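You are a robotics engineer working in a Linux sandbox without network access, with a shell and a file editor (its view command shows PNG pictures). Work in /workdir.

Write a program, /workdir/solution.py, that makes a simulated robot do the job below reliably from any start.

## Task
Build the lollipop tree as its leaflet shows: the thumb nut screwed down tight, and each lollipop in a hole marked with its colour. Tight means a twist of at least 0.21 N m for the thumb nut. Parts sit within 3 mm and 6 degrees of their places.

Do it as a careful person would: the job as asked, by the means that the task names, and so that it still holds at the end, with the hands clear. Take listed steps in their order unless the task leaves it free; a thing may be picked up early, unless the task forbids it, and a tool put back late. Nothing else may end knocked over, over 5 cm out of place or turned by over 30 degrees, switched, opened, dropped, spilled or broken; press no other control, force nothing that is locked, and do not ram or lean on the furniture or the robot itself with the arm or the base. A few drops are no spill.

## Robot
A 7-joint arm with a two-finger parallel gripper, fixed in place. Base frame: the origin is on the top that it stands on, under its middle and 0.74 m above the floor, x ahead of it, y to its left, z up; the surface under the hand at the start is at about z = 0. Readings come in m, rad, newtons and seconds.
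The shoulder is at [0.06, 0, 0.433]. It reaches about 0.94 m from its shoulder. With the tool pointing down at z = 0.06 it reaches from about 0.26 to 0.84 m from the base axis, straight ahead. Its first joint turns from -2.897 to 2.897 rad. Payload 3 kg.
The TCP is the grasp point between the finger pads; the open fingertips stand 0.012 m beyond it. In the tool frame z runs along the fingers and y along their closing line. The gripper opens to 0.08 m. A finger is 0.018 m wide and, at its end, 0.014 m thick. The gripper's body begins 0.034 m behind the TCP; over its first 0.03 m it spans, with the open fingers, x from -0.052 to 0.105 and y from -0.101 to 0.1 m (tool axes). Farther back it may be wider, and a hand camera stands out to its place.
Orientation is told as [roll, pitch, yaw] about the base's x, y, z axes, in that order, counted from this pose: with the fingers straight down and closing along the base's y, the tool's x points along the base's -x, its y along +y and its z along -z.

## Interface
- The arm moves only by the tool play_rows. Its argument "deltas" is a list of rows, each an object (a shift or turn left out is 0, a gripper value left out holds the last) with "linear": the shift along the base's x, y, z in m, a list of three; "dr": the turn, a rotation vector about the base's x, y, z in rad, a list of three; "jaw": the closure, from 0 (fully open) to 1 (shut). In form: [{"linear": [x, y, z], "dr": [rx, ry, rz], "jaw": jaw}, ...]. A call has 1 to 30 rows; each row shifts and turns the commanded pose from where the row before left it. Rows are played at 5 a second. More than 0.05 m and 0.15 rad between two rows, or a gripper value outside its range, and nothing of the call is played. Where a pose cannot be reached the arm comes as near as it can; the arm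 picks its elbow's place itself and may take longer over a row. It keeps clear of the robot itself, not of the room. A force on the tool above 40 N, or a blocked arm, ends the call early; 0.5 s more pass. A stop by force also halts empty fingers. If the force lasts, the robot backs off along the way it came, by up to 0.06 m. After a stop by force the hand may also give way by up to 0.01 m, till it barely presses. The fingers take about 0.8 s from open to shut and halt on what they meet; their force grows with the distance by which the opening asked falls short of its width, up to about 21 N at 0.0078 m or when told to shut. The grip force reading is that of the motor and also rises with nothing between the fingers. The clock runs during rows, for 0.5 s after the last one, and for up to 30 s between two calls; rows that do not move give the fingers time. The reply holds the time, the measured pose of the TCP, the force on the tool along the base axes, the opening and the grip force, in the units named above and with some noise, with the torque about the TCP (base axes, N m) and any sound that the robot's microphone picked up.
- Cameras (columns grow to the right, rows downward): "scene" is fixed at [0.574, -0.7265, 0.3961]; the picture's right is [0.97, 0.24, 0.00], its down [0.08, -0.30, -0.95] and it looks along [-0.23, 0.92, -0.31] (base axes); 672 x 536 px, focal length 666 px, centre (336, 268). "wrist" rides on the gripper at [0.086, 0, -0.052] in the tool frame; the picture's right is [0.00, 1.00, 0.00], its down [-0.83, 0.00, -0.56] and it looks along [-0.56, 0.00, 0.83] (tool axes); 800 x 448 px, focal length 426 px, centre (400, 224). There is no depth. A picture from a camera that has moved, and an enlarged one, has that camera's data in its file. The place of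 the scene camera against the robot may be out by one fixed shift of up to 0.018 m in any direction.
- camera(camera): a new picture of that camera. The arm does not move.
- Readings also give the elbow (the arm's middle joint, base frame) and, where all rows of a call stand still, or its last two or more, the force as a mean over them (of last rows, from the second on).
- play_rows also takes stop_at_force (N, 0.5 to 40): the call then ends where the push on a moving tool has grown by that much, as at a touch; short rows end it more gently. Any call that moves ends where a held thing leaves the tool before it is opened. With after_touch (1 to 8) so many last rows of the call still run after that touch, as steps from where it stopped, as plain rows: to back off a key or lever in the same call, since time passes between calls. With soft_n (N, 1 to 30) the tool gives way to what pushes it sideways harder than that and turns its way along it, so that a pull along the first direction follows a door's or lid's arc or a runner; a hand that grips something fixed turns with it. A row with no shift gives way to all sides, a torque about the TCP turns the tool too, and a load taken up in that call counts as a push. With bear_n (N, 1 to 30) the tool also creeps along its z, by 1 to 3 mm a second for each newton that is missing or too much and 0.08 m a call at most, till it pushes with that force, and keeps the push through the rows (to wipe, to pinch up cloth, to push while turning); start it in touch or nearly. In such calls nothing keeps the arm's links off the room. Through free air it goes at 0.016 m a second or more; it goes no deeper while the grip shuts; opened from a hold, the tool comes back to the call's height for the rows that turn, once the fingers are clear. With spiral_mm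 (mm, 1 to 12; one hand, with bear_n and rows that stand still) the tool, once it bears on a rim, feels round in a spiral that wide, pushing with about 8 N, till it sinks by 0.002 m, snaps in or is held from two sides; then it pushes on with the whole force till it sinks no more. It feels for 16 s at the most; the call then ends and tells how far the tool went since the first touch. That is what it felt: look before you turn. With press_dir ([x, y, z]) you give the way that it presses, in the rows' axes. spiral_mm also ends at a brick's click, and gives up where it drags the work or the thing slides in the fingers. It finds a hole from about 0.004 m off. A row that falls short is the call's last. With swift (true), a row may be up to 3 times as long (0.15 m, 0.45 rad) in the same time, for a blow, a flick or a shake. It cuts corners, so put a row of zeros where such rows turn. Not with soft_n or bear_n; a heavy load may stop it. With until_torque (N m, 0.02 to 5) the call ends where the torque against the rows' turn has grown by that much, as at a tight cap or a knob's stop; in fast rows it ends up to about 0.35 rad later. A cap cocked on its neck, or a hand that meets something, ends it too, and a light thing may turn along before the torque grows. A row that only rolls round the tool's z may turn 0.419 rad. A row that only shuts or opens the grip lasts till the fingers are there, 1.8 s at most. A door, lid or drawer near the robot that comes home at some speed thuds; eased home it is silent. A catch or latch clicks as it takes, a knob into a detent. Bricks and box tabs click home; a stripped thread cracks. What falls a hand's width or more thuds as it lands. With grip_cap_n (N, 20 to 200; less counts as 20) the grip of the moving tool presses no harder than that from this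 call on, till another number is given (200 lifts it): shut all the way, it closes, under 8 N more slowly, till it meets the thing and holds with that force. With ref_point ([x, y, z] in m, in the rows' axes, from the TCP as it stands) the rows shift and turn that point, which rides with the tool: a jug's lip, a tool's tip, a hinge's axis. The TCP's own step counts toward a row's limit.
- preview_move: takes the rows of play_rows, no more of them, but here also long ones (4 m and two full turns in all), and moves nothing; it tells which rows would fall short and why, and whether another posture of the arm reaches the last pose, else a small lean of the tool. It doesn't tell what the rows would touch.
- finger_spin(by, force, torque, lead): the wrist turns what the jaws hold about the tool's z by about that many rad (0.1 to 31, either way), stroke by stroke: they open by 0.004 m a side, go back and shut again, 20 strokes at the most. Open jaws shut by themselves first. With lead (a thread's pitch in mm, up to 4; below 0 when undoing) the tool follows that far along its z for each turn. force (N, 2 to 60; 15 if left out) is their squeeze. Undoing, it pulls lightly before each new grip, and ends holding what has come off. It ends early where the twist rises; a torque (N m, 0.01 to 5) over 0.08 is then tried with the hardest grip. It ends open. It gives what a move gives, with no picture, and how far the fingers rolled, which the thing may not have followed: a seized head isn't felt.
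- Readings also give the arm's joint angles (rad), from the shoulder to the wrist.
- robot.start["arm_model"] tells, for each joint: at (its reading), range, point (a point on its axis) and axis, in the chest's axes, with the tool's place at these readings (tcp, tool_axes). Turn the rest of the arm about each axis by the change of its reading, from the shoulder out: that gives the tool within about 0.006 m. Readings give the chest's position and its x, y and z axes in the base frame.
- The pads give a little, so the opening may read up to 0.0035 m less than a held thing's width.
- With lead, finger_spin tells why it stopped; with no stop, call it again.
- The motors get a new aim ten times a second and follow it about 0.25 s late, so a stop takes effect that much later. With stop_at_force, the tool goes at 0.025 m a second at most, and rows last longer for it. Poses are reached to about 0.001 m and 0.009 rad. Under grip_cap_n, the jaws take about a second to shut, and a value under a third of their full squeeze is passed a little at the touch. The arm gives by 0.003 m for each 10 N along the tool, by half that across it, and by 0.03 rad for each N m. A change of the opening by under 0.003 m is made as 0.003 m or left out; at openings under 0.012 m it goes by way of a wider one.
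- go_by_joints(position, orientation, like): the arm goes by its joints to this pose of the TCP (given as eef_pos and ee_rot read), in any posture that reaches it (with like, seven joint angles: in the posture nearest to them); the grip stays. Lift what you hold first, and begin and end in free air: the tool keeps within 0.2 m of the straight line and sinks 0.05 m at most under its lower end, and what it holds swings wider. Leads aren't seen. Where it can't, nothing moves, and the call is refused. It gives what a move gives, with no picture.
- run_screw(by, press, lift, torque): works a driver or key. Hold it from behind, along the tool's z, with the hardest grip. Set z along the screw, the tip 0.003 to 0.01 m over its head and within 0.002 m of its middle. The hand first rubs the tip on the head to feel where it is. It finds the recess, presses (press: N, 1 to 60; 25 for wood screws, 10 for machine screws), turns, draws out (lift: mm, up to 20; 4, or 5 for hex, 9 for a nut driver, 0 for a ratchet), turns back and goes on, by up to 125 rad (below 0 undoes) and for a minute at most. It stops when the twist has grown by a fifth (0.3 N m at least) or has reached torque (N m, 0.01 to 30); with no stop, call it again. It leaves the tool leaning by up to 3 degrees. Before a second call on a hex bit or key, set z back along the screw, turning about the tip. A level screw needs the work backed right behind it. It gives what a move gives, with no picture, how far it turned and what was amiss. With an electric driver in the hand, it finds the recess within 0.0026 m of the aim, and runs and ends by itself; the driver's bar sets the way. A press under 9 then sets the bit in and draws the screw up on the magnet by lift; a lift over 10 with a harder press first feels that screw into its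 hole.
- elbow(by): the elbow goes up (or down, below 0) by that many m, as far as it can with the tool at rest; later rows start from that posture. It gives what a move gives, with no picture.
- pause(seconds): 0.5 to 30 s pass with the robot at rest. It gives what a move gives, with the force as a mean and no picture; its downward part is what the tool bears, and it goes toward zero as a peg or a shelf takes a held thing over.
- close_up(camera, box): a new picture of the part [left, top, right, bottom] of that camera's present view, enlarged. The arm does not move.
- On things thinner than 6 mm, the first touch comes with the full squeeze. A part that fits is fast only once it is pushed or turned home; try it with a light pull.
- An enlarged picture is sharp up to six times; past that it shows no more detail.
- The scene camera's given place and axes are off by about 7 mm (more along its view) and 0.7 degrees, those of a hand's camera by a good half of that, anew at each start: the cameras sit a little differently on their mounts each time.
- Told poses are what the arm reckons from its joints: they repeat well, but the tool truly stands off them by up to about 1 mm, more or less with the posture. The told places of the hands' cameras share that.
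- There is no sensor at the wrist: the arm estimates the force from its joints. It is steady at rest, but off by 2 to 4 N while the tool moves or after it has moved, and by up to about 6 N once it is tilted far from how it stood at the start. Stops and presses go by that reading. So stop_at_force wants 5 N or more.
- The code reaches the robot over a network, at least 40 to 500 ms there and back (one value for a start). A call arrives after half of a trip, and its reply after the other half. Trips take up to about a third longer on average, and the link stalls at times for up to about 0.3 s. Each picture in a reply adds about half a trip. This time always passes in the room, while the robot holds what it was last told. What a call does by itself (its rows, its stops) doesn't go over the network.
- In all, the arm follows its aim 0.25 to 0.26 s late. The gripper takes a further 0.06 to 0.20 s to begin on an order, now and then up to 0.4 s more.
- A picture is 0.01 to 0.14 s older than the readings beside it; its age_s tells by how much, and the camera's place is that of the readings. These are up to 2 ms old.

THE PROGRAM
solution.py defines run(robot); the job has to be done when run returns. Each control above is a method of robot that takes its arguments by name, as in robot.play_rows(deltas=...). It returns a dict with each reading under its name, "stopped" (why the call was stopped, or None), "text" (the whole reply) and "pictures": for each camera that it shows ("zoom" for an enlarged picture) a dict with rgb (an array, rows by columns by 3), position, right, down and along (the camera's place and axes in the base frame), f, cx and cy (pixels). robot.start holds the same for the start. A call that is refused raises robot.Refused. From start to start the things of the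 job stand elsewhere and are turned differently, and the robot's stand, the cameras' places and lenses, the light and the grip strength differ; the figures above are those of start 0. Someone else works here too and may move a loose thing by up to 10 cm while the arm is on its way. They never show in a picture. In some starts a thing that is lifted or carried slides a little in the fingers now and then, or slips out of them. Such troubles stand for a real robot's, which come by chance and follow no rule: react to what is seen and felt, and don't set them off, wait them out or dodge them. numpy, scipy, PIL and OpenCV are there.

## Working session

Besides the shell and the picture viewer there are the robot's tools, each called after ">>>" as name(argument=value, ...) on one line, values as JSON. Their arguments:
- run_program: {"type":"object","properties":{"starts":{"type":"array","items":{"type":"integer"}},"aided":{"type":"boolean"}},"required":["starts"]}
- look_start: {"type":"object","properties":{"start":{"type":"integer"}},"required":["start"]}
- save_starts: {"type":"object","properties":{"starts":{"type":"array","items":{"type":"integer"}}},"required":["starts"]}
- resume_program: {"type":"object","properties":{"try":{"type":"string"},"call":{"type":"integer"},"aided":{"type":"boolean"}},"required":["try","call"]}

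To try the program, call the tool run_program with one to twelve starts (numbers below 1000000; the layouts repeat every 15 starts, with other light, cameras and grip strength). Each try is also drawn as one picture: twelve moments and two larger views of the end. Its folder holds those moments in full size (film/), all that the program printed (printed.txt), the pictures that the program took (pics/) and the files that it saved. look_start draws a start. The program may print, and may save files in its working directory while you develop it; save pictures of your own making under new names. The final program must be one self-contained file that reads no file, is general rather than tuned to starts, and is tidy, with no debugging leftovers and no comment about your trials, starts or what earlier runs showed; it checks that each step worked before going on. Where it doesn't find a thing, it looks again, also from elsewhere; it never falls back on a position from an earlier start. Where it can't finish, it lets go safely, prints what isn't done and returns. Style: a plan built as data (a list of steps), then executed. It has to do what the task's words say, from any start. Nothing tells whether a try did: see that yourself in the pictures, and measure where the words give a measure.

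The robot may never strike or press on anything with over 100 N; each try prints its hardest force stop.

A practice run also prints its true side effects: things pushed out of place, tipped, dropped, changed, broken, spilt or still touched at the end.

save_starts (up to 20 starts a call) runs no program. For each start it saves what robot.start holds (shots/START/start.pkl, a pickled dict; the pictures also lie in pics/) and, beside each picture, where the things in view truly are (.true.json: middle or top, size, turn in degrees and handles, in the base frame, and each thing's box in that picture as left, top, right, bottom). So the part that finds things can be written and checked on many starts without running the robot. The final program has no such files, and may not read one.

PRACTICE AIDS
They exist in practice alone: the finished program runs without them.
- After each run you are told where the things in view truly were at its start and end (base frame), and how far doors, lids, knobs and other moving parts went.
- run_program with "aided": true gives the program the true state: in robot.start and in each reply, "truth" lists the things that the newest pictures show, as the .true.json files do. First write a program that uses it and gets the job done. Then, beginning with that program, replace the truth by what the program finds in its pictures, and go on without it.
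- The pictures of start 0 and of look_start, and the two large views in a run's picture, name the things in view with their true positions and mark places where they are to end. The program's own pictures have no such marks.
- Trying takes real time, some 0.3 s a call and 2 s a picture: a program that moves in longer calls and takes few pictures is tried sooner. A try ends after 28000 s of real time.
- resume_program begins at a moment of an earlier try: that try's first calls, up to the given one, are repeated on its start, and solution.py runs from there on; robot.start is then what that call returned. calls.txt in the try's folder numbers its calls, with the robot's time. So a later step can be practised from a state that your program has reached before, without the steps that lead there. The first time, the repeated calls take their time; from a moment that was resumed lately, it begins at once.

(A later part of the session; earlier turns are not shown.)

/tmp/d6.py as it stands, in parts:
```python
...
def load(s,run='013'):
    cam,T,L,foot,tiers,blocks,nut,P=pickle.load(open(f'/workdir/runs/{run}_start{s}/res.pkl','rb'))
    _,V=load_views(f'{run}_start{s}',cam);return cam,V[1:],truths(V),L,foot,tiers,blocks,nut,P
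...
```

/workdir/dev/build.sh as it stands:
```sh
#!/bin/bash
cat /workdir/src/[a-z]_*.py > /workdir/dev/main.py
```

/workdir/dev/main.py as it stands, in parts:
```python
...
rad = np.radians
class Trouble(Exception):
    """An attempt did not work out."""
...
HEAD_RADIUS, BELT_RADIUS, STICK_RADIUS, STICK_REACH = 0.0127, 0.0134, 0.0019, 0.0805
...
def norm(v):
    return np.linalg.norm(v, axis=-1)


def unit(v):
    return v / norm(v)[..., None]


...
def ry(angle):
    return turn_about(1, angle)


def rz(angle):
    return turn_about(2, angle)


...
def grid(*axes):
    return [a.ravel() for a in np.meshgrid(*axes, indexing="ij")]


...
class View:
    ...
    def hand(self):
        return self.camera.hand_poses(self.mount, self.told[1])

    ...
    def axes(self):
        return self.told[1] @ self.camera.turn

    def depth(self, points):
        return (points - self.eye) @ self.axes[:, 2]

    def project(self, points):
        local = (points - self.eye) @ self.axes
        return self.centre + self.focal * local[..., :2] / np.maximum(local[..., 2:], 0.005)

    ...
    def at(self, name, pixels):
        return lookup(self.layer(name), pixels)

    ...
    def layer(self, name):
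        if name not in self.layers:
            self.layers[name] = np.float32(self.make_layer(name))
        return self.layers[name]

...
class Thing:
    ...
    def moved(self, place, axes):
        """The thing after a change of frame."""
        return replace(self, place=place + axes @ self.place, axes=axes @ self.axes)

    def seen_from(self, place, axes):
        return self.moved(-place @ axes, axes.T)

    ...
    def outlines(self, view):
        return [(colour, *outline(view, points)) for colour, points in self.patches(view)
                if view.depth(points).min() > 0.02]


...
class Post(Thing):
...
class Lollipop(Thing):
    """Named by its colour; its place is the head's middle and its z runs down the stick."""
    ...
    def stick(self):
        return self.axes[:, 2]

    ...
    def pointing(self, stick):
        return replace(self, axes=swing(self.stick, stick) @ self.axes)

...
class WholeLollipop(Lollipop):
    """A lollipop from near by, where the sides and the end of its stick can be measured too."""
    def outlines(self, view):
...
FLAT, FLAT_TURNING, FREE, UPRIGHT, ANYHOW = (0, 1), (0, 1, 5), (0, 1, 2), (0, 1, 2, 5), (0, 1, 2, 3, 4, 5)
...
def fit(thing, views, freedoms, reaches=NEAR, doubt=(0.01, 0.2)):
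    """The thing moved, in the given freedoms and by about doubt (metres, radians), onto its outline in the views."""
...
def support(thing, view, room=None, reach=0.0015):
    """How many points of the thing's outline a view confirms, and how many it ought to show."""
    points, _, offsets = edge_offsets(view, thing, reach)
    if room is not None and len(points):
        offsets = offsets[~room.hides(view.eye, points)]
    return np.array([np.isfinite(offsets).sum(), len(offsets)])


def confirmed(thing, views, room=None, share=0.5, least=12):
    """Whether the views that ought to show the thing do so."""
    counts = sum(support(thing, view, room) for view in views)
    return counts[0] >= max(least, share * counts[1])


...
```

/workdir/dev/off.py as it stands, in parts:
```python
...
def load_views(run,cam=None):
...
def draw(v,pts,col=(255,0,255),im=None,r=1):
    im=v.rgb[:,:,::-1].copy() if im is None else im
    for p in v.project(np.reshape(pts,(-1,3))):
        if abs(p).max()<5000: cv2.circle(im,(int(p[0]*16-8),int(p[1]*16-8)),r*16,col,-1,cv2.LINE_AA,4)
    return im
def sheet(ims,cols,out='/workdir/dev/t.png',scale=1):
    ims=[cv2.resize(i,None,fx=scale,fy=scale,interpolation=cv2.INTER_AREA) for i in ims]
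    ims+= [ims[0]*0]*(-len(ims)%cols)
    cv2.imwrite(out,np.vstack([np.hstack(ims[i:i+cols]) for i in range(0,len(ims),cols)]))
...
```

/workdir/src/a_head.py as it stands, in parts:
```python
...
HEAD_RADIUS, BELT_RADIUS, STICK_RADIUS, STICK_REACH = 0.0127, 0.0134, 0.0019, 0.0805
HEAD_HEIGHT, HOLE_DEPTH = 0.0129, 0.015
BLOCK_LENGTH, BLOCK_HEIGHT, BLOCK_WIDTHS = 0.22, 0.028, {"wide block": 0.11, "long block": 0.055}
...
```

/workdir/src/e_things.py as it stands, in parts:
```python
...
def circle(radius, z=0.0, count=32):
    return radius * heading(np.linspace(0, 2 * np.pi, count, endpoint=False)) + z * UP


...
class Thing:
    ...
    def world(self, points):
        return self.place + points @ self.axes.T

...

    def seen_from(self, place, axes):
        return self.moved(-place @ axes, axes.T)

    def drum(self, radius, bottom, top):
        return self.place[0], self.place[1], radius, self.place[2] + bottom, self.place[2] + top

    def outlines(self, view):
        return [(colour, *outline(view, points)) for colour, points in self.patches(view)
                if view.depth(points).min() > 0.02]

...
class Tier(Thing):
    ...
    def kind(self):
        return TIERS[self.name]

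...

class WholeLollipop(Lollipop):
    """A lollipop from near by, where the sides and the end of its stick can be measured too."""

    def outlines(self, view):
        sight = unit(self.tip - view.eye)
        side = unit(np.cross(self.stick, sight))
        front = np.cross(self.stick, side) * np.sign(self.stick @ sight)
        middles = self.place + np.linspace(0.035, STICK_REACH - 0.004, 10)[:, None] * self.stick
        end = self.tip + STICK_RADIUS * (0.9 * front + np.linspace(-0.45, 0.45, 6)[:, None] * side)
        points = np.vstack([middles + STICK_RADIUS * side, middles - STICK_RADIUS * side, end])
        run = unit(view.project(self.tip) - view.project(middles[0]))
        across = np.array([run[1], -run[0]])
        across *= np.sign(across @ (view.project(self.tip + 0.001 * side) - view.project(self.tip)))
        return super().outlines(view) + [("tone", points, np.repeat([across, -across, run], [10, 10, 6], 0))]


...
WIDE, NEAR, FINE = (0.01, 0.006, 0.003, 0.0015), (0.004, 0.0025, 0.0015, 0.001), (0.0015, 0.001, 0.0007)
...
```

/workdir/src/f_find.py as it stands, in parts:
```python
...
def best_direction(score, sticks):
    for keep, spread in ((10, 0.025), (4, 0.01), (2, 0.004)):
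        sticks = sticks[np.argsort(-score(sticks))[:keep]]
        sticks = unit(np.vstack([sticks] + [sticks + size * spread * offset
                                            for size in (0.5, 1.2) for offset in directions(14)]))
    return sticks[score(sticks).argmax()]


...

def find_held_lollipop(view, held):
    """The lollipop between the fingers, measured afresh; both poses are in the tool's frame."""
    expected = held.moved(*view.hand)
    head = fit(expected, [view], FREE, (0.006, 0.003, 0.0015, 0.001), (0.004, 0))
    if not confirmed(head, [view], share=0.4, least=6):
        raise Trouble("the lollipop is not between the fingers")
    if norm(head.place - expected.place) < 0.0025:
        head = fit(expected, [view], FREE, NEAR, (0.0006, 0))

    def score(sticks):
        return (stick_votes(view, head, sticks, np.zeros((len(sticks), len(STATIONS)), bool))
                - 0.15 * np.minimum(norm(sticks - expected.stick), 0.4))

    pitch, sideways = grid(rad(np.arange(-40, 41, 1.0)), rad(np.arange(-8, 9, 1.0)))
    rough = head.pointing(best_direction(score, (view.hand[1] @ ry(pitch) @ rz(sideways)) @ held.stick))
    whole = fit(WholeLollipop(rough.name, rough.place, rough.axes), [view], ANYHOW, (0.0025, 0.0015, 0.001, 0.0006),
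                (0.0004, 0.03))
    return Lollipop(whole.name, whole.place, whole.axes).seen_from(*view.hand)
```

View /workdir/dev/t3.png

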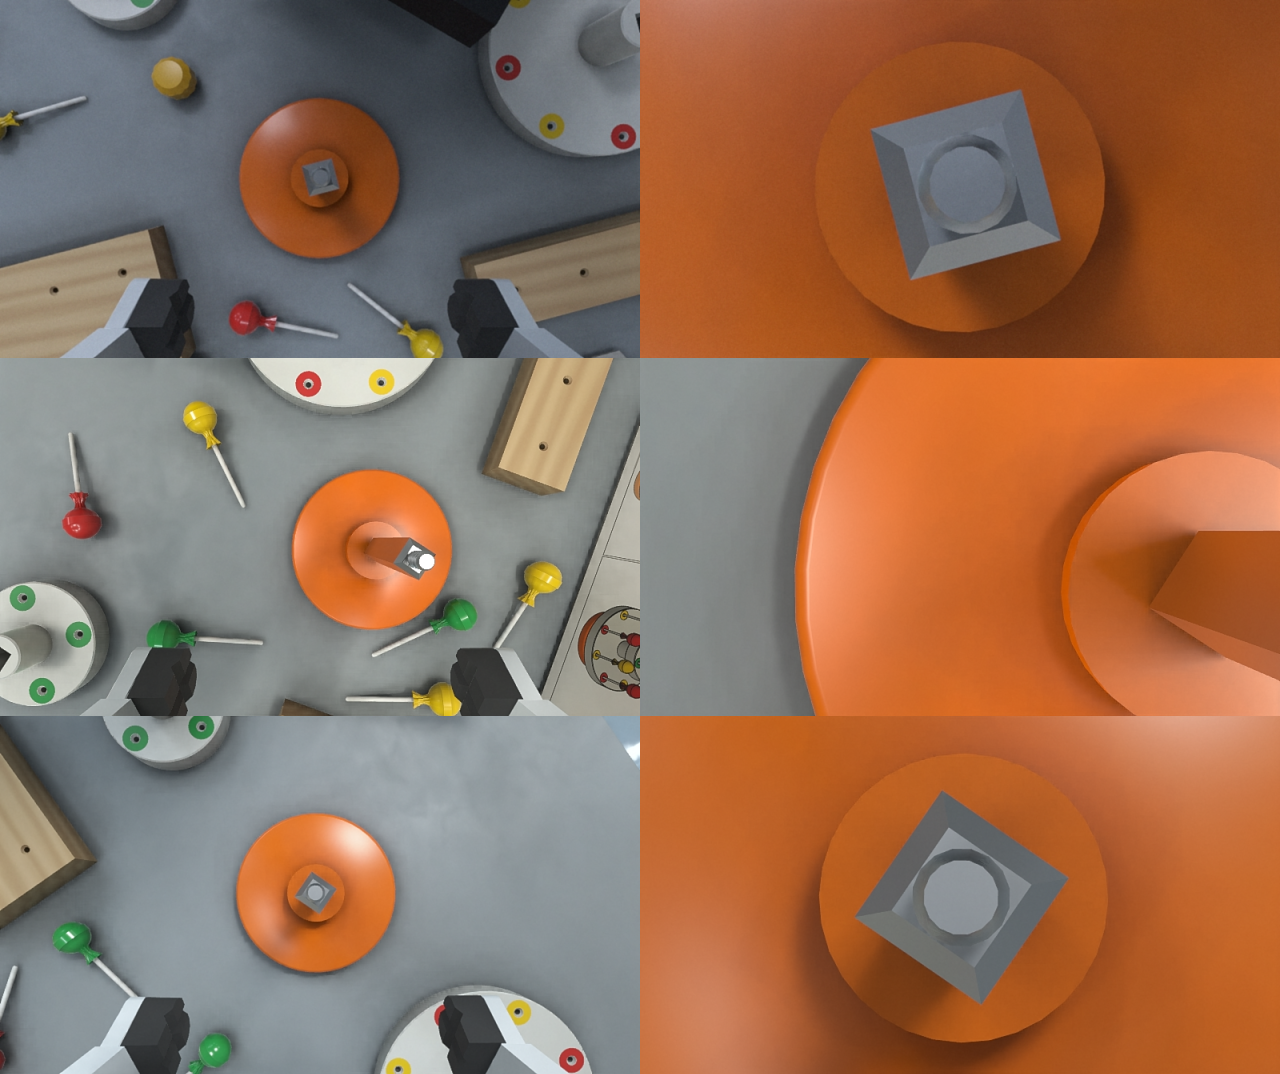

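```bash
cd /workdir; python - <<'E'
import re
p='src/f_find.py';s=open(p).read()
i=s.index('def find_held_lollipop')
s=s[:i]+'''def find_post(view, foot):
    """The square post, from an enlarged picture from above."""
    posts = [fit(Post("post", foot.place, rz(yaw)), [view], FLAT_TURNING, (0.003, 0.0015, 0.0007, 0.0004))
             for yaw in rad([0, 22.5, 45, 67.5])]
    post = max(posts, key=lambda p: support(p, view, reach=0.0003)[0])
    found, due = support(post, view, reach=0.0003)
    if found < max(20, 0.6 * due):
        raise Trouble("the post's square is not clear")
    return post


def held_stick_votes(view, lollipop, sticks):
    """For each direction, how well a near view shows the two sides of a stick that ends where it should."""
    stations = np.concatenate([np.linspace(0.034, STICK_REACH - 0.002, 20), STICK_REACH + np.array([0.0015, 0.003, 0.005])])
    points = lollipop.place + stations[:, None] * sticks[:, None]
    pixels = view.project(points)
    side = (unit(pixels[:, -1] - pixels[:, 0] + 1e-9) @ [[0, 1], [-1, 0]])[:, None] * view.focal / view.depth(points)[..., None]
    tones = [view.at("tone", pixels + across * side) for across in (-0.0028, -0.0011, 0, 0.0011, 0.0028)]
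    sides = (np.tanh(norm(tones[0] - tones[1]) / 0.15) + np.tanh(norm(tones[3] - tones[4]) / 0.15)) / 2
    steps = np.tanh(sum(norm(np.diff(tone, axis=1)) for tone in tones[1:4]) / 0.8)
    return (sides[:, :20].mean(1) + 0.3 * (sides[:, 17:20].mean(1) - sides[:, 20:].mean(1))
            + 0.3 * steps[:, 19] - 0.5 * steps[:, :19].max(1))


def find_held_lollipop(view, held):
    """The lollipop between the fingers, measured afresh; both poses are in the tool's frame."""
    expected = held.moved(*view.hand)
    head = fit(expected, [view], FREE, (0.008, 0.004, 0.002, 0.001), (0.004, 0))
    if not confirmed(head, [view], share=0.3, least=5):
        raise Trouble("the lollipop is not between the fingers")
    sight = unit(head.place - view.eye)
    head = replace(head, place=head.place - sight * (sight @ (head.place - expected.place)))

    def score(sticks):
        return held_stick_votes(view, head, sticks) - 0.3 * np.minimum(norm(sticks - expected.stick), 0.4)

    pitch, sideways = grid(rad(np.arange(-40, 41, 1.0)), rad(np.arange(-12, 12.1, 0.5)))
    sticks = np.einsum("nij,j->ni", view.hand[1] @ ry(pitch) @ rz(sideways), held.stick)
    rough = head.pointing(best_direction(score, sticks))
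    whole = fit(WholeLollipop(rough.name, rough.place, rough.axes), [view], ANYHOW, (0.0015, 0.001, 0.0006), (0.0003, 0.02))
    find_held_lollipop.score = score(whole.stick[None])
    return Lollipop(whole.name, whole.place, whole.axes).seen_from(*view.hand)
'''
open(p,'w').write(s)
E
dev/build.sh; cat > /tmp/f2.py <<'E'
import sys; sys.path.insert(0,'/tmp')
from d1 import *
for s in (0,14):
    cam,T,L,foot,tiers,blocks,nut,P=pickle.load(open(f'/workdir/dev/world{s}.pkl','rb'));bal=cam.balance
    _,V=load_views(f'013_start{s}',cam)
    f=fit(foot,[V[12]],FLAT);t=time.time();p=find_post(V[13],f);print(s,foot.place*1e3,f.place*1e3,p.place*1e3,np.degrees(p.yaw),support(p,V[13],reach=.0003),time.time()-t,[t for t in T if 'foot' in t['name']][0])
cam,T,L,foot,tiers,blocks,nut,P=pickle.load(open('/workdir/dev/world8.pkl','rb'));bal=cam.balance
_,V=load_views('009_start8',cam);cam.balance=bal;W={v.n:v for v in V};ims=[]
print(sorted(W))
for g,ns in ((8,(8,10,15)),(31,(31,33,41)),(58,(58,60,65))):
    p=min(P,key=lambda p:norm(p.place-W[g].hand[0]));held=p.seen_from(*W[g].hand)
    print(p.name,'expected',held.place*1e3,held.tip*1e3)
    for n in ns:
      for err in (0,15):
        v=W[n];t=time.time();h=find_held_lollipop(v,replace(held,axes=ry(rad(err))@held.axes));w=h.moved(*v.hand);wl=WholeLollipop(w.name,w.place,w.axes)
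        print('  ',n,h.place*1e3,h.tip*1e3,'%.2f'%find_held_lollipop.score[0],support(wl,v,None,.0006),'%.2f'%(time.time()-t))
      im=np.uint8(np.clip(v.rgb[:,:,::-1]*1.4,0,255))
      for c,pts,_ in wl.outlines(v): draw(v,pts,im=im)
      ims.append(im[:,250:550])
sheet(ims,5)
E
python /tmp/f2.py
```

```text
0 [271.3 172.8   0. ] [271.6 173.1   0. ] [271.7 172.7   0. ] 45.072937811185035 [40 40] 0.04947543144226074 {'name': 'lollipop tree foot', 'centre': [0.272, 0.173, 0.079], 'size': [0.132, 0.132, 0.158], 'yaw': -45.0, 'tilt': 0, 'foot_top_z': [0.0, 0.158]}
14 [353.8  97.9   0. ] [354.5  97.8   0. ] [354.3  98.    0. ] -24.826080993005366 [40 40] 0.04026293754577637 {'name': 'lollipop tree foot', 'centre': [0.354, 0.098, 0.079], 'size': [0.132, 0.132, 0.158], 'yaw': -25.0, 'tilt': 0, 'foot_top_z': [0.0, 0.158]}
[4, 6, 8, 10, 11, 15, 16, 18, 21, 27, 29, 31, 33, 34, 41, 42, 44, 47, 54, 56, 58, 60, 61, 65, 66, 68, 71]
green expected [1.  0.1 1.6] [71.6 13.4 38. ]
   8 [0.4 0.2 1. ] [69.7 13.8 39.7] 1.46 [33 36] 0.08
   8 [0.3 0.2 1.1] [69.8 13.8 39.4] 1.40 [33 36] 0.06
   10 [0.4 0.2 1. ] [69.8 13.7 39.5] 1.49 [33 36] 0.08
   10 [0.3 0.2 1.1] [69.8 13.7 39.4] 1.41 [33 36] 0.06
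   15 [0.5 0.1 0.9] [70.2 13.7 38.7] 0.94 [30 36] 0.08
   15 [0.8 0.1 1.4] [78.2 11.9 20.2] 0.89 [22 30] 0.06
yellow expected [-1.1 -0.4  1.2] [66.6 16.6 41.2]
   31 [-0.9  0.4  1.7] [67.2 14.3 42.4] 1.44 [35 37] 0.09
   31 [-1.2  0.3  1.6] [67.4 14.1 41.3] 1.36 [33 36] 0.06
   33 [-1.   0.3  1.6] [67.3 14.3 41.9] 1.47 [34 37] 0.09
   33 [-1.2  0.2  1.8] [67.4 14.3 41.3] 1.42 [34 37] 0.06Traceback (most recent call last):
  File "/tmp/f2.py", line 15, in <module>
    v=W[n];t=time.time();h=find_held_lollipop(v,replace(held,axes=ry(rad(err))@held.axes));w=h.moved(*v.hand);wl=WholeLollipop(w.name,w.place,w.axes)
                           ~~~~~~~~~~~~~~~~~~^^^^^^^^^^^^^^^^^^^^^^^^^^^^^^^^^^^^^^^^^^^^^
  File "/workdir/dev/main.py", line 1258, in find_held_lollipop
    raise Trouble("the lollipop is not between the fingers")
main.Trouble: the lollipop is not between the fingers
```

```bash
cd /workdir; cat > /tmp/f3.py <<'E'
import sys; sys.path.insert(0,'/tmp')
from d1 import *
cam,T,L,foot,tiers,blocks,nut,P=pickle.load(open('/workdir/dev/world8.pkl','rb'));bal=cam.balance
_,V=load_views('009_start8',cam);cam.balance=bal;W={v.n:v for v in V};ims=[];i2=[]
for g,ns in ((8,(10,15)),(31,(33,41)),(58,(60,65))):
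    p=min(P,key=lambda p:norm(p.place-W[g].hand[0]));held=p.seen_from(*W[g].hand)
    for n in ns:
        v=W[n];e=held.moved(*v.hand);print(n,v.gap,np.round(v.layer('hsv')[380,400]*(1,100,100)),support(e,v,None,.003))
        im=np.uint8(np.clip(v.rgb[:,:,::-1]*1.4,0,255))
        for c,pts,_ in e.outlines(v): draw(v,pts,im=im)
        ims.append(im[250:,270:530]);i2.append(np.uint8(np.dstack([v.layer(p.name),v.layer('open')*.5,v.layer(p.name)])*255)[250:,270:530])
sheet(ims+i2,6)
E
python /tmp/f3.py
```

```text
10 0.026 [133.  66.  47.] [7 9]
15 0.026 [113.  45.  27.] [10 12]
33 0.0258 [46. 84. 57.] [7 9]
41 0.0255 [46. 74. 40.] [ 9 10]
60 0.0251 [ 2. 70. 39.] [6 8]
65 0.0251 [ 1. 68. 33.] [7 9]
```

View /workdir/dev/t.png

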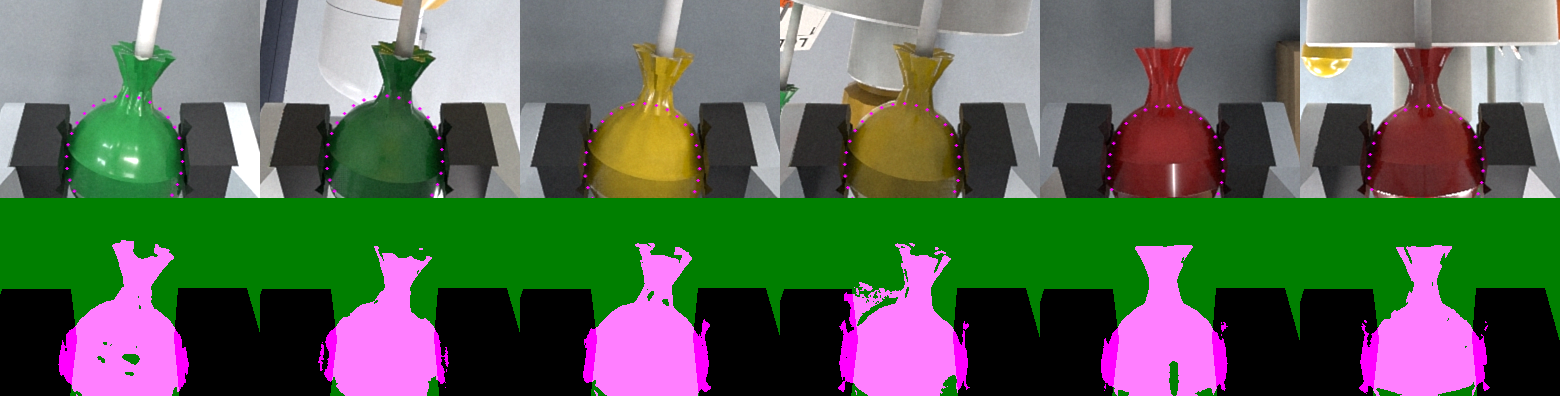

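```bash
cd /workdir; python - <<'E'
p='src/e_things.py';s=open(p).read()
s=s.replace('''class WholeLollipop(Lollipop):
    """A lollipop from near by, where the sides and the end of its stick can be measured too."""
''','''class WrappedHead(Lollipop):
    """A lollipop's head from near by, with the flared twist of its wrapper."""

    def patches(self, view):
        return super().patches(view) + [(self.name, self.world(np.vstack([circle(*ring, 16) for ring in TWIST])))]


class WholeLollipop(WrappedHead):
    """A lollipop from near by, where the sides and the end of its stick can be measured too."""
''')
s=s.replace('''    def seen_from(self, place, axes):
        return self.moved(-place @ axes, axes.T)
''','''    def seen_from(self, place, axes):
        return self.moved(-place @ axes, axes.T)

    def shifted(self, shift):
        return replace(self, place=self.place + shift)

    def taken_as(self, kind):
        return kind(self.name, self.place, self.axes)
''')
open(p,'w').write(s)
p='src/a_head.py';s=open(p).read()
s=s.replace("HEAD_HEIGHT, HOLE_DEPTH = 0.0129, 0.015","HEAD_HEIGHT, HOLE_DEPTH, TWIST = 0.0129, 0.015, ((0.003, 0.0175), (0.0062, 0.0255))")
open(p,'w').write(s)
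p='src/f_find.py';s=open(p).read()
i=s.index('def find_held_lollipop')
s=s[:i]+'''def find_held_lollipop(view, held):
    """The lollipop between the fingers, measured afresh; both poses are in the tool's frame."""
    expected = held.moved(*view.hand).taken_as(WrappedHead)
    across = unit(np.cross(expected.place - view.eye, view.hand[1][:, 1]))
    slide = max(np.arange(-0.012, 0.0121, 0.001),
                key=lambda d: support(expected.shifted(d * across), view, reach=0.001)[0] - 500 * abs(d))
    head = fit(expected.shifted(slide * across), [view], FREE, FINE, (0.0005, 0))
    if not confirmed(head, [view], share=0.3):
        raise Trouble("the lollipop is not between the fingers")

    def score(sticks):
        return held_stick_votes(view, head, sticks) - 0.3 * np.minimum(norm(sticks - expected.stick), 0.4)

    pitch, sideways = grid(rad(np.arange(-40, 41, 1.0)), rad(np.arange(-12, 12.1, 0.5)))
    rough = head.pointing(best_direction(score, view.hand[1] @ ry(pitch) @ rz(sideways) @ held.stick))
    whole = fit(rough.taken_as(WholeLollipop), [view], ANYHOW, (0.0015, 0.001, 0.0006), (0.0002, 0.02))
    find_held_lollipop.score = score(whole.stick[None])
    return whole.taken_as(Lollipop).seen_from(*view.hand)
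'''
open(p,'w').write(s)
E
dev/build.sh; python /tmp/f2.py
```

```text
0 [271.3 172.8   0. ] [271.6 173.1   0. ] [271.7 172.7   0. ] 45.072937811185035 [40 40] 0.03911137580871582 {'name': 'lollipop tree foot', 'centre': [0.272, 0.173, 0.079], 'size': [0.132, 0.132, 0.158], 'yaw': -45.0, 'tilt': 0, 'foot_top_z': [0.0, 0.158]}
14 [353.8  97.9   0. ] [354.5  97.8   0. ] [354.3  98.    0. ] -24.826080993005366 [40 40] 0.032989501953125 {'name': 'lollipop tree foot', 'centre': [0.354, 0.098, 0.079], 'size': [0.132, 0.132, 0.158], 'yaw': -25.0, 'tilt': 0, 'foot_top_z': [0.0, 0.158]}
[4, 6, 8, 10, 11, 15, 16, 18, 21, 27, 29, 31, 33, 34, 41, 42, 44, 47, 54, 56, 58, 60, 61, 65, 66, 68, 71]
green expected [1.  0.1 1.6] [71.6 13.4 38. ]
   8 [-0.2 -0.2  0.5] [70.1 13.5 37.2] 1.46 [53 67] 0.10
   8 [1.3 0.  2.1] [68.9 14.4 43.5] 1.36 [29 69] 0.08
   10 [-0.2 -0.2  1. ] [70.1 13.6 37.6] 1.50 [56 68] 0.09
   10 [ 1.2 -0.1  2.1] [69.  14.3 43. ] 1.41 [30 69] 0.08
   15 [0.5 0.1 0.4] [70.3 13.6 38. ] 0.86 [44 67] 0.10
   15 [1.5 0.2 2.1] [77.  12.7 27. ] 0.83 [34 64] 0.07
yellow expected [-1.1 -0.4  1.2] [66.6 16.6 41.2]
   31 [-1.1 -0.3  0.9] [67.5 14.2 40.3] 1.34 [53 67] 0.11
   31 [-0.8 -0.7  2.5] [66.9 14.8 43.2] 1.23 [36 68] 0.08
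   33 [-1.1 -0.2  1.1] [67.5 14.3 40.6] 1.40 [54 67] 0.12
   33 [-0.7 -0.5  2.9] [66.7 14.9 44.2] 1.30 [36 70] 0.08
   41 [-1.2 -0.4  0.9] [67.8 14.  39.8] 0.96 [53 68] 0.12
   41 [-1.2  0.1  1. ] [67.7 13.9 40.3] 0.96 [52 67] 0.08
red expected [-1.9  0.4  1.2] [57.1 -2.1 55.9]
   58 [-2.   0.1  1.6] [58.4 -1.  54.8] 1.45 [57 67] 0.11
   58 [-1.9  0.2  1.5] [58.4 -1.  54.8] 1.39 [57 67] 0.07
   60 [-2.   0.2  1.6] [58.4 -1.  54.8] 1.47 [58 67] 0.11
   60 [-1.9  0.2  1.5] [58.4 -1.  54.9] 1.41 [59 67] 0.08
   65 [-1.9  0.3  1.4] [58.9 -1.  54.2] 1.06 [56 67] 0.12
   65 [-1.9  0.3  1.6] [58.8 -1.  54.4] 1.07 [56 67] 0.08
```

View /workdir/dev/t.png

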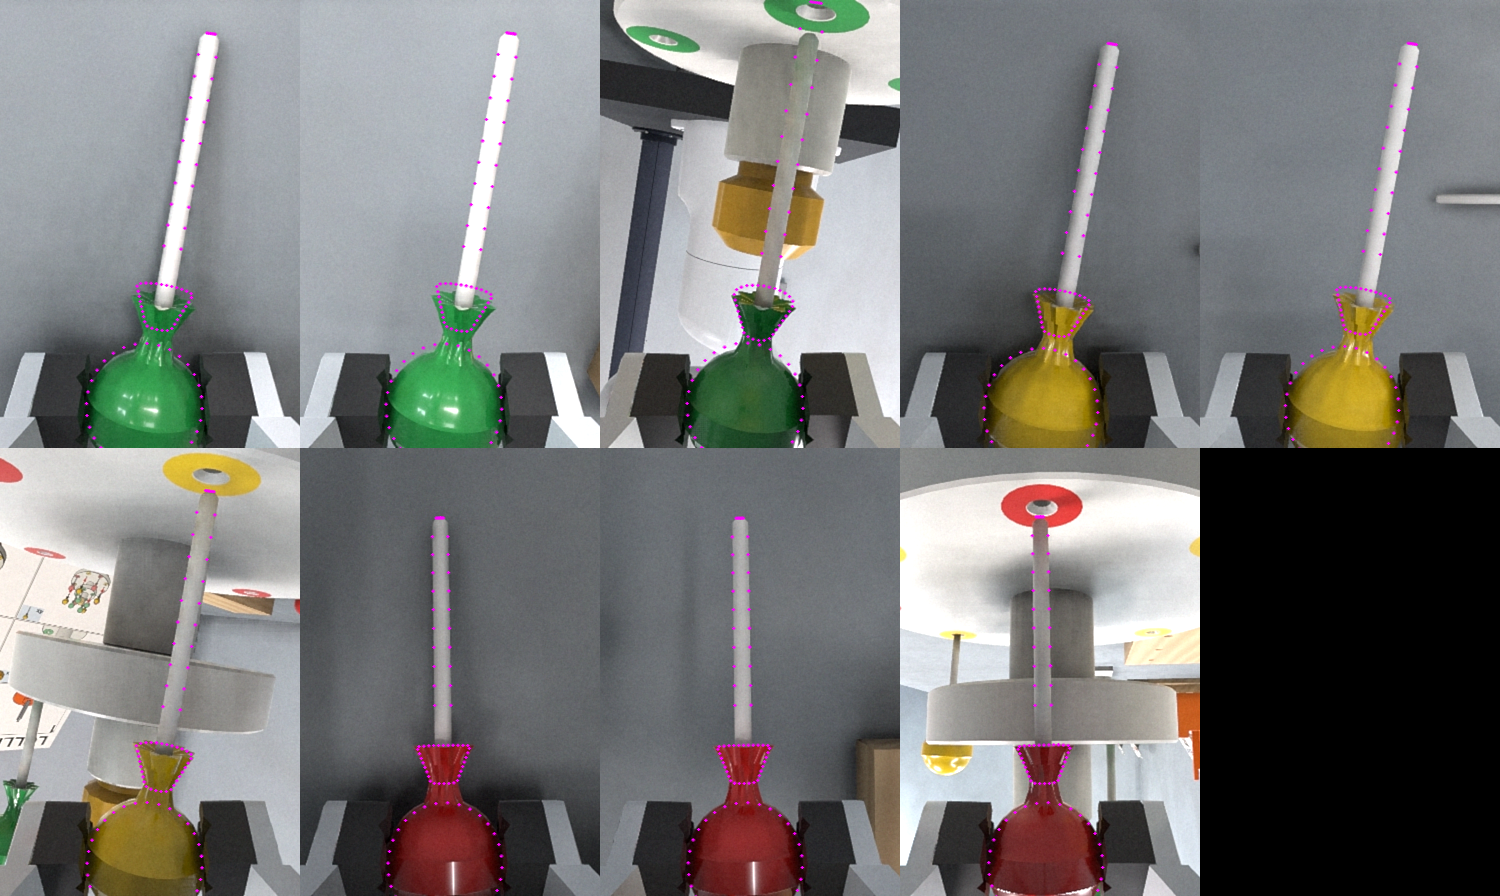

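```bash
cd /workdir; python - <<'E'
import pickle,glob
for run in ('006_start8','009_start8'):
  L=pickle.load(open(f'runs/{run}/log.pkl','rb'))
  for i,e in enumerate(L):
    n,k,r=e[:3]
    if isinstance(r,dict) and (n=='finger_spin' or r.get('stopped')):
        print(run,i,n,{a:b for a,b in k.items() if a!='deltas'},len(k.get('deltas',[])),k.get('deltas',[0])[0],'STOPPED:',r['stopped']);print('    ',r['text'][:900].replace('\n',' | '));print('    ',[x for x in r])
E
```

```text
006_start8 17 play_rows {'stop_at_force': 10} 10 {'linear': [0.0, 0.0, -0.009399999999999993], 'dr': [2.311599034523892e-19, -1.200221495376673e-19, -8.536957432500012e-20]} STOPPED: stopped in row 10: the force on the tool changed by as much as was asked; the commanded pose now lies on the row's line, as far along as the tool got
     clock: 22.2 | eef_pos: [0.4077, -0.0302, 0.0829] | ee_rot: [0.002, 0.871, 0.075] | ft_force: [0.3, 1.5, -2.6] | moment: [-0.03, -0.23, 0.18] | finger_gap: 0.0357 | grip_force: 23.5 | joint angles: [-0.077, 0.674, 0.03, 2.182, -0.117, 1.159, -0.021] | elbow: [0.3212, -0.0169, 0.6291] | joints allow a turn about the tool's z of: [2.967, -4.363] | chest position: [0.0, -0.0, 0.4328] | chest axes: [[1.0, 0.0, 0.0], [0.0, 1.0, 0.0], [0.0, 0.0, 1.0]] | stopped in row 10: the force on the tool changed by as much as was asked; the commanded pose now lies on the row's line, as far along as the tool got
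     ['stopped', 'text', 'clock', 'eef_pos', 'ee_rot', 'ft_force', 'moment', 'finger_gap', 'grip_force', 'joint angles', 'elbow', "joints allow a turn about the tool's z of", 'chest position', 'chest axes', 'stopped in row 10', 'truth', 'pictures']
006_start8 39 play_rows {'stop_at_force': 10} 4 {'linear': [0.0, 0.0, -0.00849999999999998], 'dr': [0.0, 1.9815761488148254e-18, 2.0582818592423118e-19]} STOPPED: stopped in row 4: the force on the tool changed by as much as was asked; the commanded pose now lies on the row's line, as far along as the tool got
     clock: 41.9 | eef_pos: [0.4086, -0.0307, 0.1331] | ee_rot: [0.004, 0.878, -0.353] | ft_force: [-1.5, 0.5, -0.3] | moment: [-0.06, -0.19, 0.01] | finger_gap: 0.0313 | grip_force: 23.8 | joint angles: [-0.234, 0.543, 0.068, 2.232, 0.122, 1.237, 0.099] | elbow: [0.288, -0.0488, 0.6611] | joints allow a turn about the tool's z of: [2.618, -4.712] | chest position: [0.0, -0.0, 0.4328] | chest axes: [[1.0, 0.0, 0.0], [0.0, 1.0, 0.0], [0.0, 0.0, 1.0]] | stopped in row 4: the force on the tool changed by as much as was asked; the commanded pose now lies on the row's line, as far along as the tool got
     ['stopped', 'text', 'clock', 'eef_pos', 'ee_rot', 'ft_force', 'moment', 'finger_gap', 'grip_force', 'joint angles', 'elbow', "joints allow a turn about the tool's z of", 'chest position', 'chest axes', 'stopped in row 4', 'truth', 'pictures']
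006_start8 56 play_rows {'stop_at_force': 6} 13 {'linear': [0.0, 0.0, -0.0019999999999999974], 'dr': [-3.792600505870249e-33, -1.5170402023480997e-32, 7.111125948506717e-34]} STOPPED: stopped in row 8: the force on the tool changed by as much as was asked; the commanded pose now lies on the row's line, as far along as the tool got
     clock: 59.1 | eef_pos: [0.4086, -0.0305, 0.1689] | ee_rot: [-0.002, 0.002, 0.0] | ft_force: [0.5, -0.7, -0.4] | moment: [-0.03, -0.09, -0.01] | finger_gap: 0.0301 | grip_force: 24.5 | joint angles: [0.223, 0.103, -0.271, 2.864, 0.145, 0.18, -0.19] | elbow: [0.174, 0.0031, 0.7391] | joints allow a turn about the tool's z of: [2.967, -3.665] | chest position: [0.0, -0.0, 0.4328] | chest axes: [[1.0, 0.0, 0.0], [0.0, 1.0, 0.0], [0.0, 0.0, 1.0]] | stopped in row 8: the force on the tool changed by as much as was asked; the commanded pose now lies on the row's line, as far along as the tool got
     ['stopped', 'text', 'clock', 'eef_pos', 'ee_rot', 'ft_force', 'moment', 'finger_gap', 'grip_force', 'joint angles', 'elbow', "joints allow a turn about the tool's z of", 'chest position', 'chest axes', 'stopped in row 8', 'truth', 'pictures']
006_start8 58 finger_spin {'by': 31, 'lead': 1.25, 'torque': 0.3, 'force': 15} 0 0 STOPPED: None
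     clock: 124.3 | eef_pos: [0.4079, -0.0306, 0.1657] | ee_rot: [-0.002, -0.005, -2.626] | ft_force: [0.8, -0.6, -0.9] | mean force: [0.9, -0.53, -0.79] | moment: [0.02, 0.02, -0.06] | finger_gap: 0.0474 | grip_force: 0.0 | joint angles: [0.874, 0.188, -0.799, 2.829, 0.628, 0.229, 2.093] | elbow: [0.1799, 0.0509, 0.7329] | chest position: [0.0, -0.0, 0.4328] | chest axes: [[1.0, 0.0, 0.0], [0.0, 1.0, 0.0], [0.0, 0.0, 1.0]] | fingers rolled: 18.326 | strokes: 7
     ['stopped', 'text', 'clock', 'eef_pos', 'ee_rot', 'ft_force', 'mean force', 'moment', 'finger_gap', 'grip_force', 'joint angles', 'elbow', 'chest position', 'chest axes', 'fingers rolled', 'strokes', 'truth', 'pictures']
006_start8 60 finger_spin {'by': 31, 'lead': 1.25, 'torque': 0.3, 'force': 15} 0 0 STOPPED: None
     clock: 187.8 | eef_pos: [0.408, -0.0305, 0.1633] | ee_rot: [-0.01, -0.012, -2.632] | ft_force: [-1.1, 0.6, -0.6] | mean force: [-0.37, 0.71, -1.14] | moment: [-0.18, -0.16, -0.1] | finger_gap: 0.0474 | grip_force: 0.0 | joint angles: [0.852, 0.197, -0.78, 2.82, 0.635, 0.241, 2.091] | elbow: [0.182, 0.0521, 0.7322] | chest position: [0.0, -0.0, 0.4328] | chest axes: [[1.0, 0.0, 0.0], [0.0, 1.0, 0.0], [0.0, 0.0, 1.0]] | fingers rolled: 15.708 | strokes: 6
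     ['stopped', 'text', 'clock', 'eef_pos', 'ee_rot', 'ft_force', 'mean force', 'moment', 'finger_gap', 'grip_force', 'joint angles', 'elbow', 'chest position', 'chest axes', 'fingers rolled', 'strokes', 'truth', 'pictures']
006_start8 62 finger_spin {'by': 31, 'lead': 1.25, 'torque': 0.3, 'force': 15} 0 0 STOPPED: the twist at the wrist rose to the torque asked for
     clock: 223.8 | eef_pos: [0.4081, -0.0305, 0.1627] | ee_rot: [0.005, 0.014, 0.68] | ft_force: [1.0, -0.4, -1.3] | mean force: [1.14, -0.18, -1.01] | moment: [0.04, 0.06, -0.1] | finger_gap: 0.0474 | grip_force: 0.0 | joint angles: [0.106, 0.126, -0.168, 2.855, 0.087, 0.176, -0.826] | elbow: [0.181, -0.001, 0.736] | chest position: [0.0, -0.0, 0.4328] | chest axes: [[1.0, 0.0, 0.0], [0.0, 1.0, 0.0], [0.0, 0.0, 1.0]] | fingers rolled: 3.648 | strokes: 4 | stopped: the twist at the wrist rose to the torque asked for
     ['stopped', 'text', 'clock', 'eef_pos', 'ee_rot', 'ft_force', 'mean force', 'moment', 'finger_gap', 'grip_force', 'joint angles', 'elbow', 'chest position', 'chest axes', 'fingers rolled', 'strokes', 'truth', 'pictures']
009_start8 17 play_rows {'stop_at_force': 6} 14 {'linear': [-3.96508223080413e-18, 0.0, -0.0019285714285714284], 'dr': [2.6758770354891445e-19, 3.3105244218645756e-19, 3.931021041802459e-19]} STOPPED: stopped in row 13: the force on the tool changed by as much as was asked; the commanded pose now lies on the row's line, as far along as the tool got
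     clock: 246.0 | eef_pos: [0.4471, -0.0337, 0.1794] | ee_rot: [-0.359, -1.055, -2.885] | ft_force: [-1.3, 2.2, 0.8] | moment: [-0.08, -0.36, 0.18] | finger_gap: 0.026 | grip_force: 23.6 | joint angles: [-0.363, 0.672, 0.267, 1.929, -0.077, 1.655, -3.199] | elbow: [0.3101, -0.072, 0.6311] | joints allow a turn about the tool's z of: [6.283, -1.222] | chest position: [0.0, -0.0, 0.4328] | chest axes: [[1.0, 0.0, 0.0], [0.0, 1.0, 0.0], [0.0, 0.0, 1.0]] | stopped in row 13: the force on the tool changed by as much as was asked; the commanded pose now lies on the row's line, as far along as the tool got
     ['stopped', 'text', 'clock', 'eef_pos', 'ee_rot', 'ft_force', 'moment', 'finger_gap', 'grip_force', 'joint angles', 'elbow', "joints allow a turn about the tool's z of", 'chest position', 'chest axes', 'stopped in row 13', 'truth', 'pictures']
009_start8 43 play_rows {'stop_at_force': 6} 14 {'linear': [3.96508223080413e-18, -9.912705577010326e-19, -0.0019285714285714264], 'dr': [-5.3940792148564356e-18, -1.6197540937211273e-18, -2.1322113121589832e-19]} STOPPED: stopped in row 13: the force on the tool changed by as much as was asked; the commanded pose now lies on the row's line, as far along as the tool got
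     clock: 276.1 | eef_pos: [0.4026, -0.1092, 0.1189] | ee_rot: [-0.332, -1.005, 1.884] | ft_force: [-1.2, -0.4, 2.4] | moment: [-0.04, -0.08, -0.35] | finger_gap: 0.0255 | grip_force: 24.1 | joint angles: [-1.756, 0.97, 0.901, 2.443, -0.009, 0.813, -2.498] | elbow: [0.07, -0.297, 0.5691] | joints allow a turn about the tool's z of: [5.236, -1.745] | chest position: [0.0, -0.0, 0.4328] | chest axes: [[1.0, 0.0, 0.0], [0.0, 1.0, 0.0], [0.0, 0.0, 1.0]] | stopped in row 13: the force on the tool changed by as much as was asked; the commanded pose now lies on the row's line, as far along as the tool got
     ['stopped', 'text', 'clock', 'eef_pos', 'ee_rot', 'ft_force', 'moment', 'finger_gap', 'grip_force', 'joint angles', 'elbow', "joints allow a turn about the tool's z of", 'chest position', 'chest axes', 'stopped in row 13', 'truth', 'pictures']
009_start8 67 play_rows {'stop_at_force': 6} 14 {'linear': [0.0, 0.0, -0.0019285714285714284], 'dr': [0.0, -1.982541115402065e-18, -3.96508223080413e-18]} STOPPED: stopped in row 13: the force on the tool changed by as much as was asked; the commanded pose now lies on the row's line, as far along as the tool got
     clock: 304.1 | eef_pos: [0.3557, 0.0296, 0.1191] | ee_rot: [0.003, -0.817, -0.89] | ft_force: [-0.6, -0.9, 0.2] | moment: [-0.11, -0.21, 0.08] | finger_gap: 0.0251 | grip_force: 24.4 | joint angles: [0.857, 0.346, -0.421, 2.819, -1.827, 0.682, -3.096] | elbow: [0.2021, 0.112, 0.7048] | joints allow a turn about the tool's z of: [5.061, -0.524] | chest position: [0.0, -0.0, 0.4328] | chest axes: [[1.0, 0.0, 0.0], [0.0, 1.0, 0.0], [0.0, 0.0, 1.0]] | stopped in row 13: the force on the tool changed by as much as was asked; the commanded pose now lies on the row's line, as far along as the tool got
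     ['stopped', 'text', 'clock', 'eef_pos', 'ee_rot', 'ft_force', 'moment', 'finger_gap', 'grip_force', 'joint angles', 'elbow', "joints allow a turn about the tool's z of", 'chest position', 'chest axes', 'stopped in row 13', 'truth', 'pictures']
```

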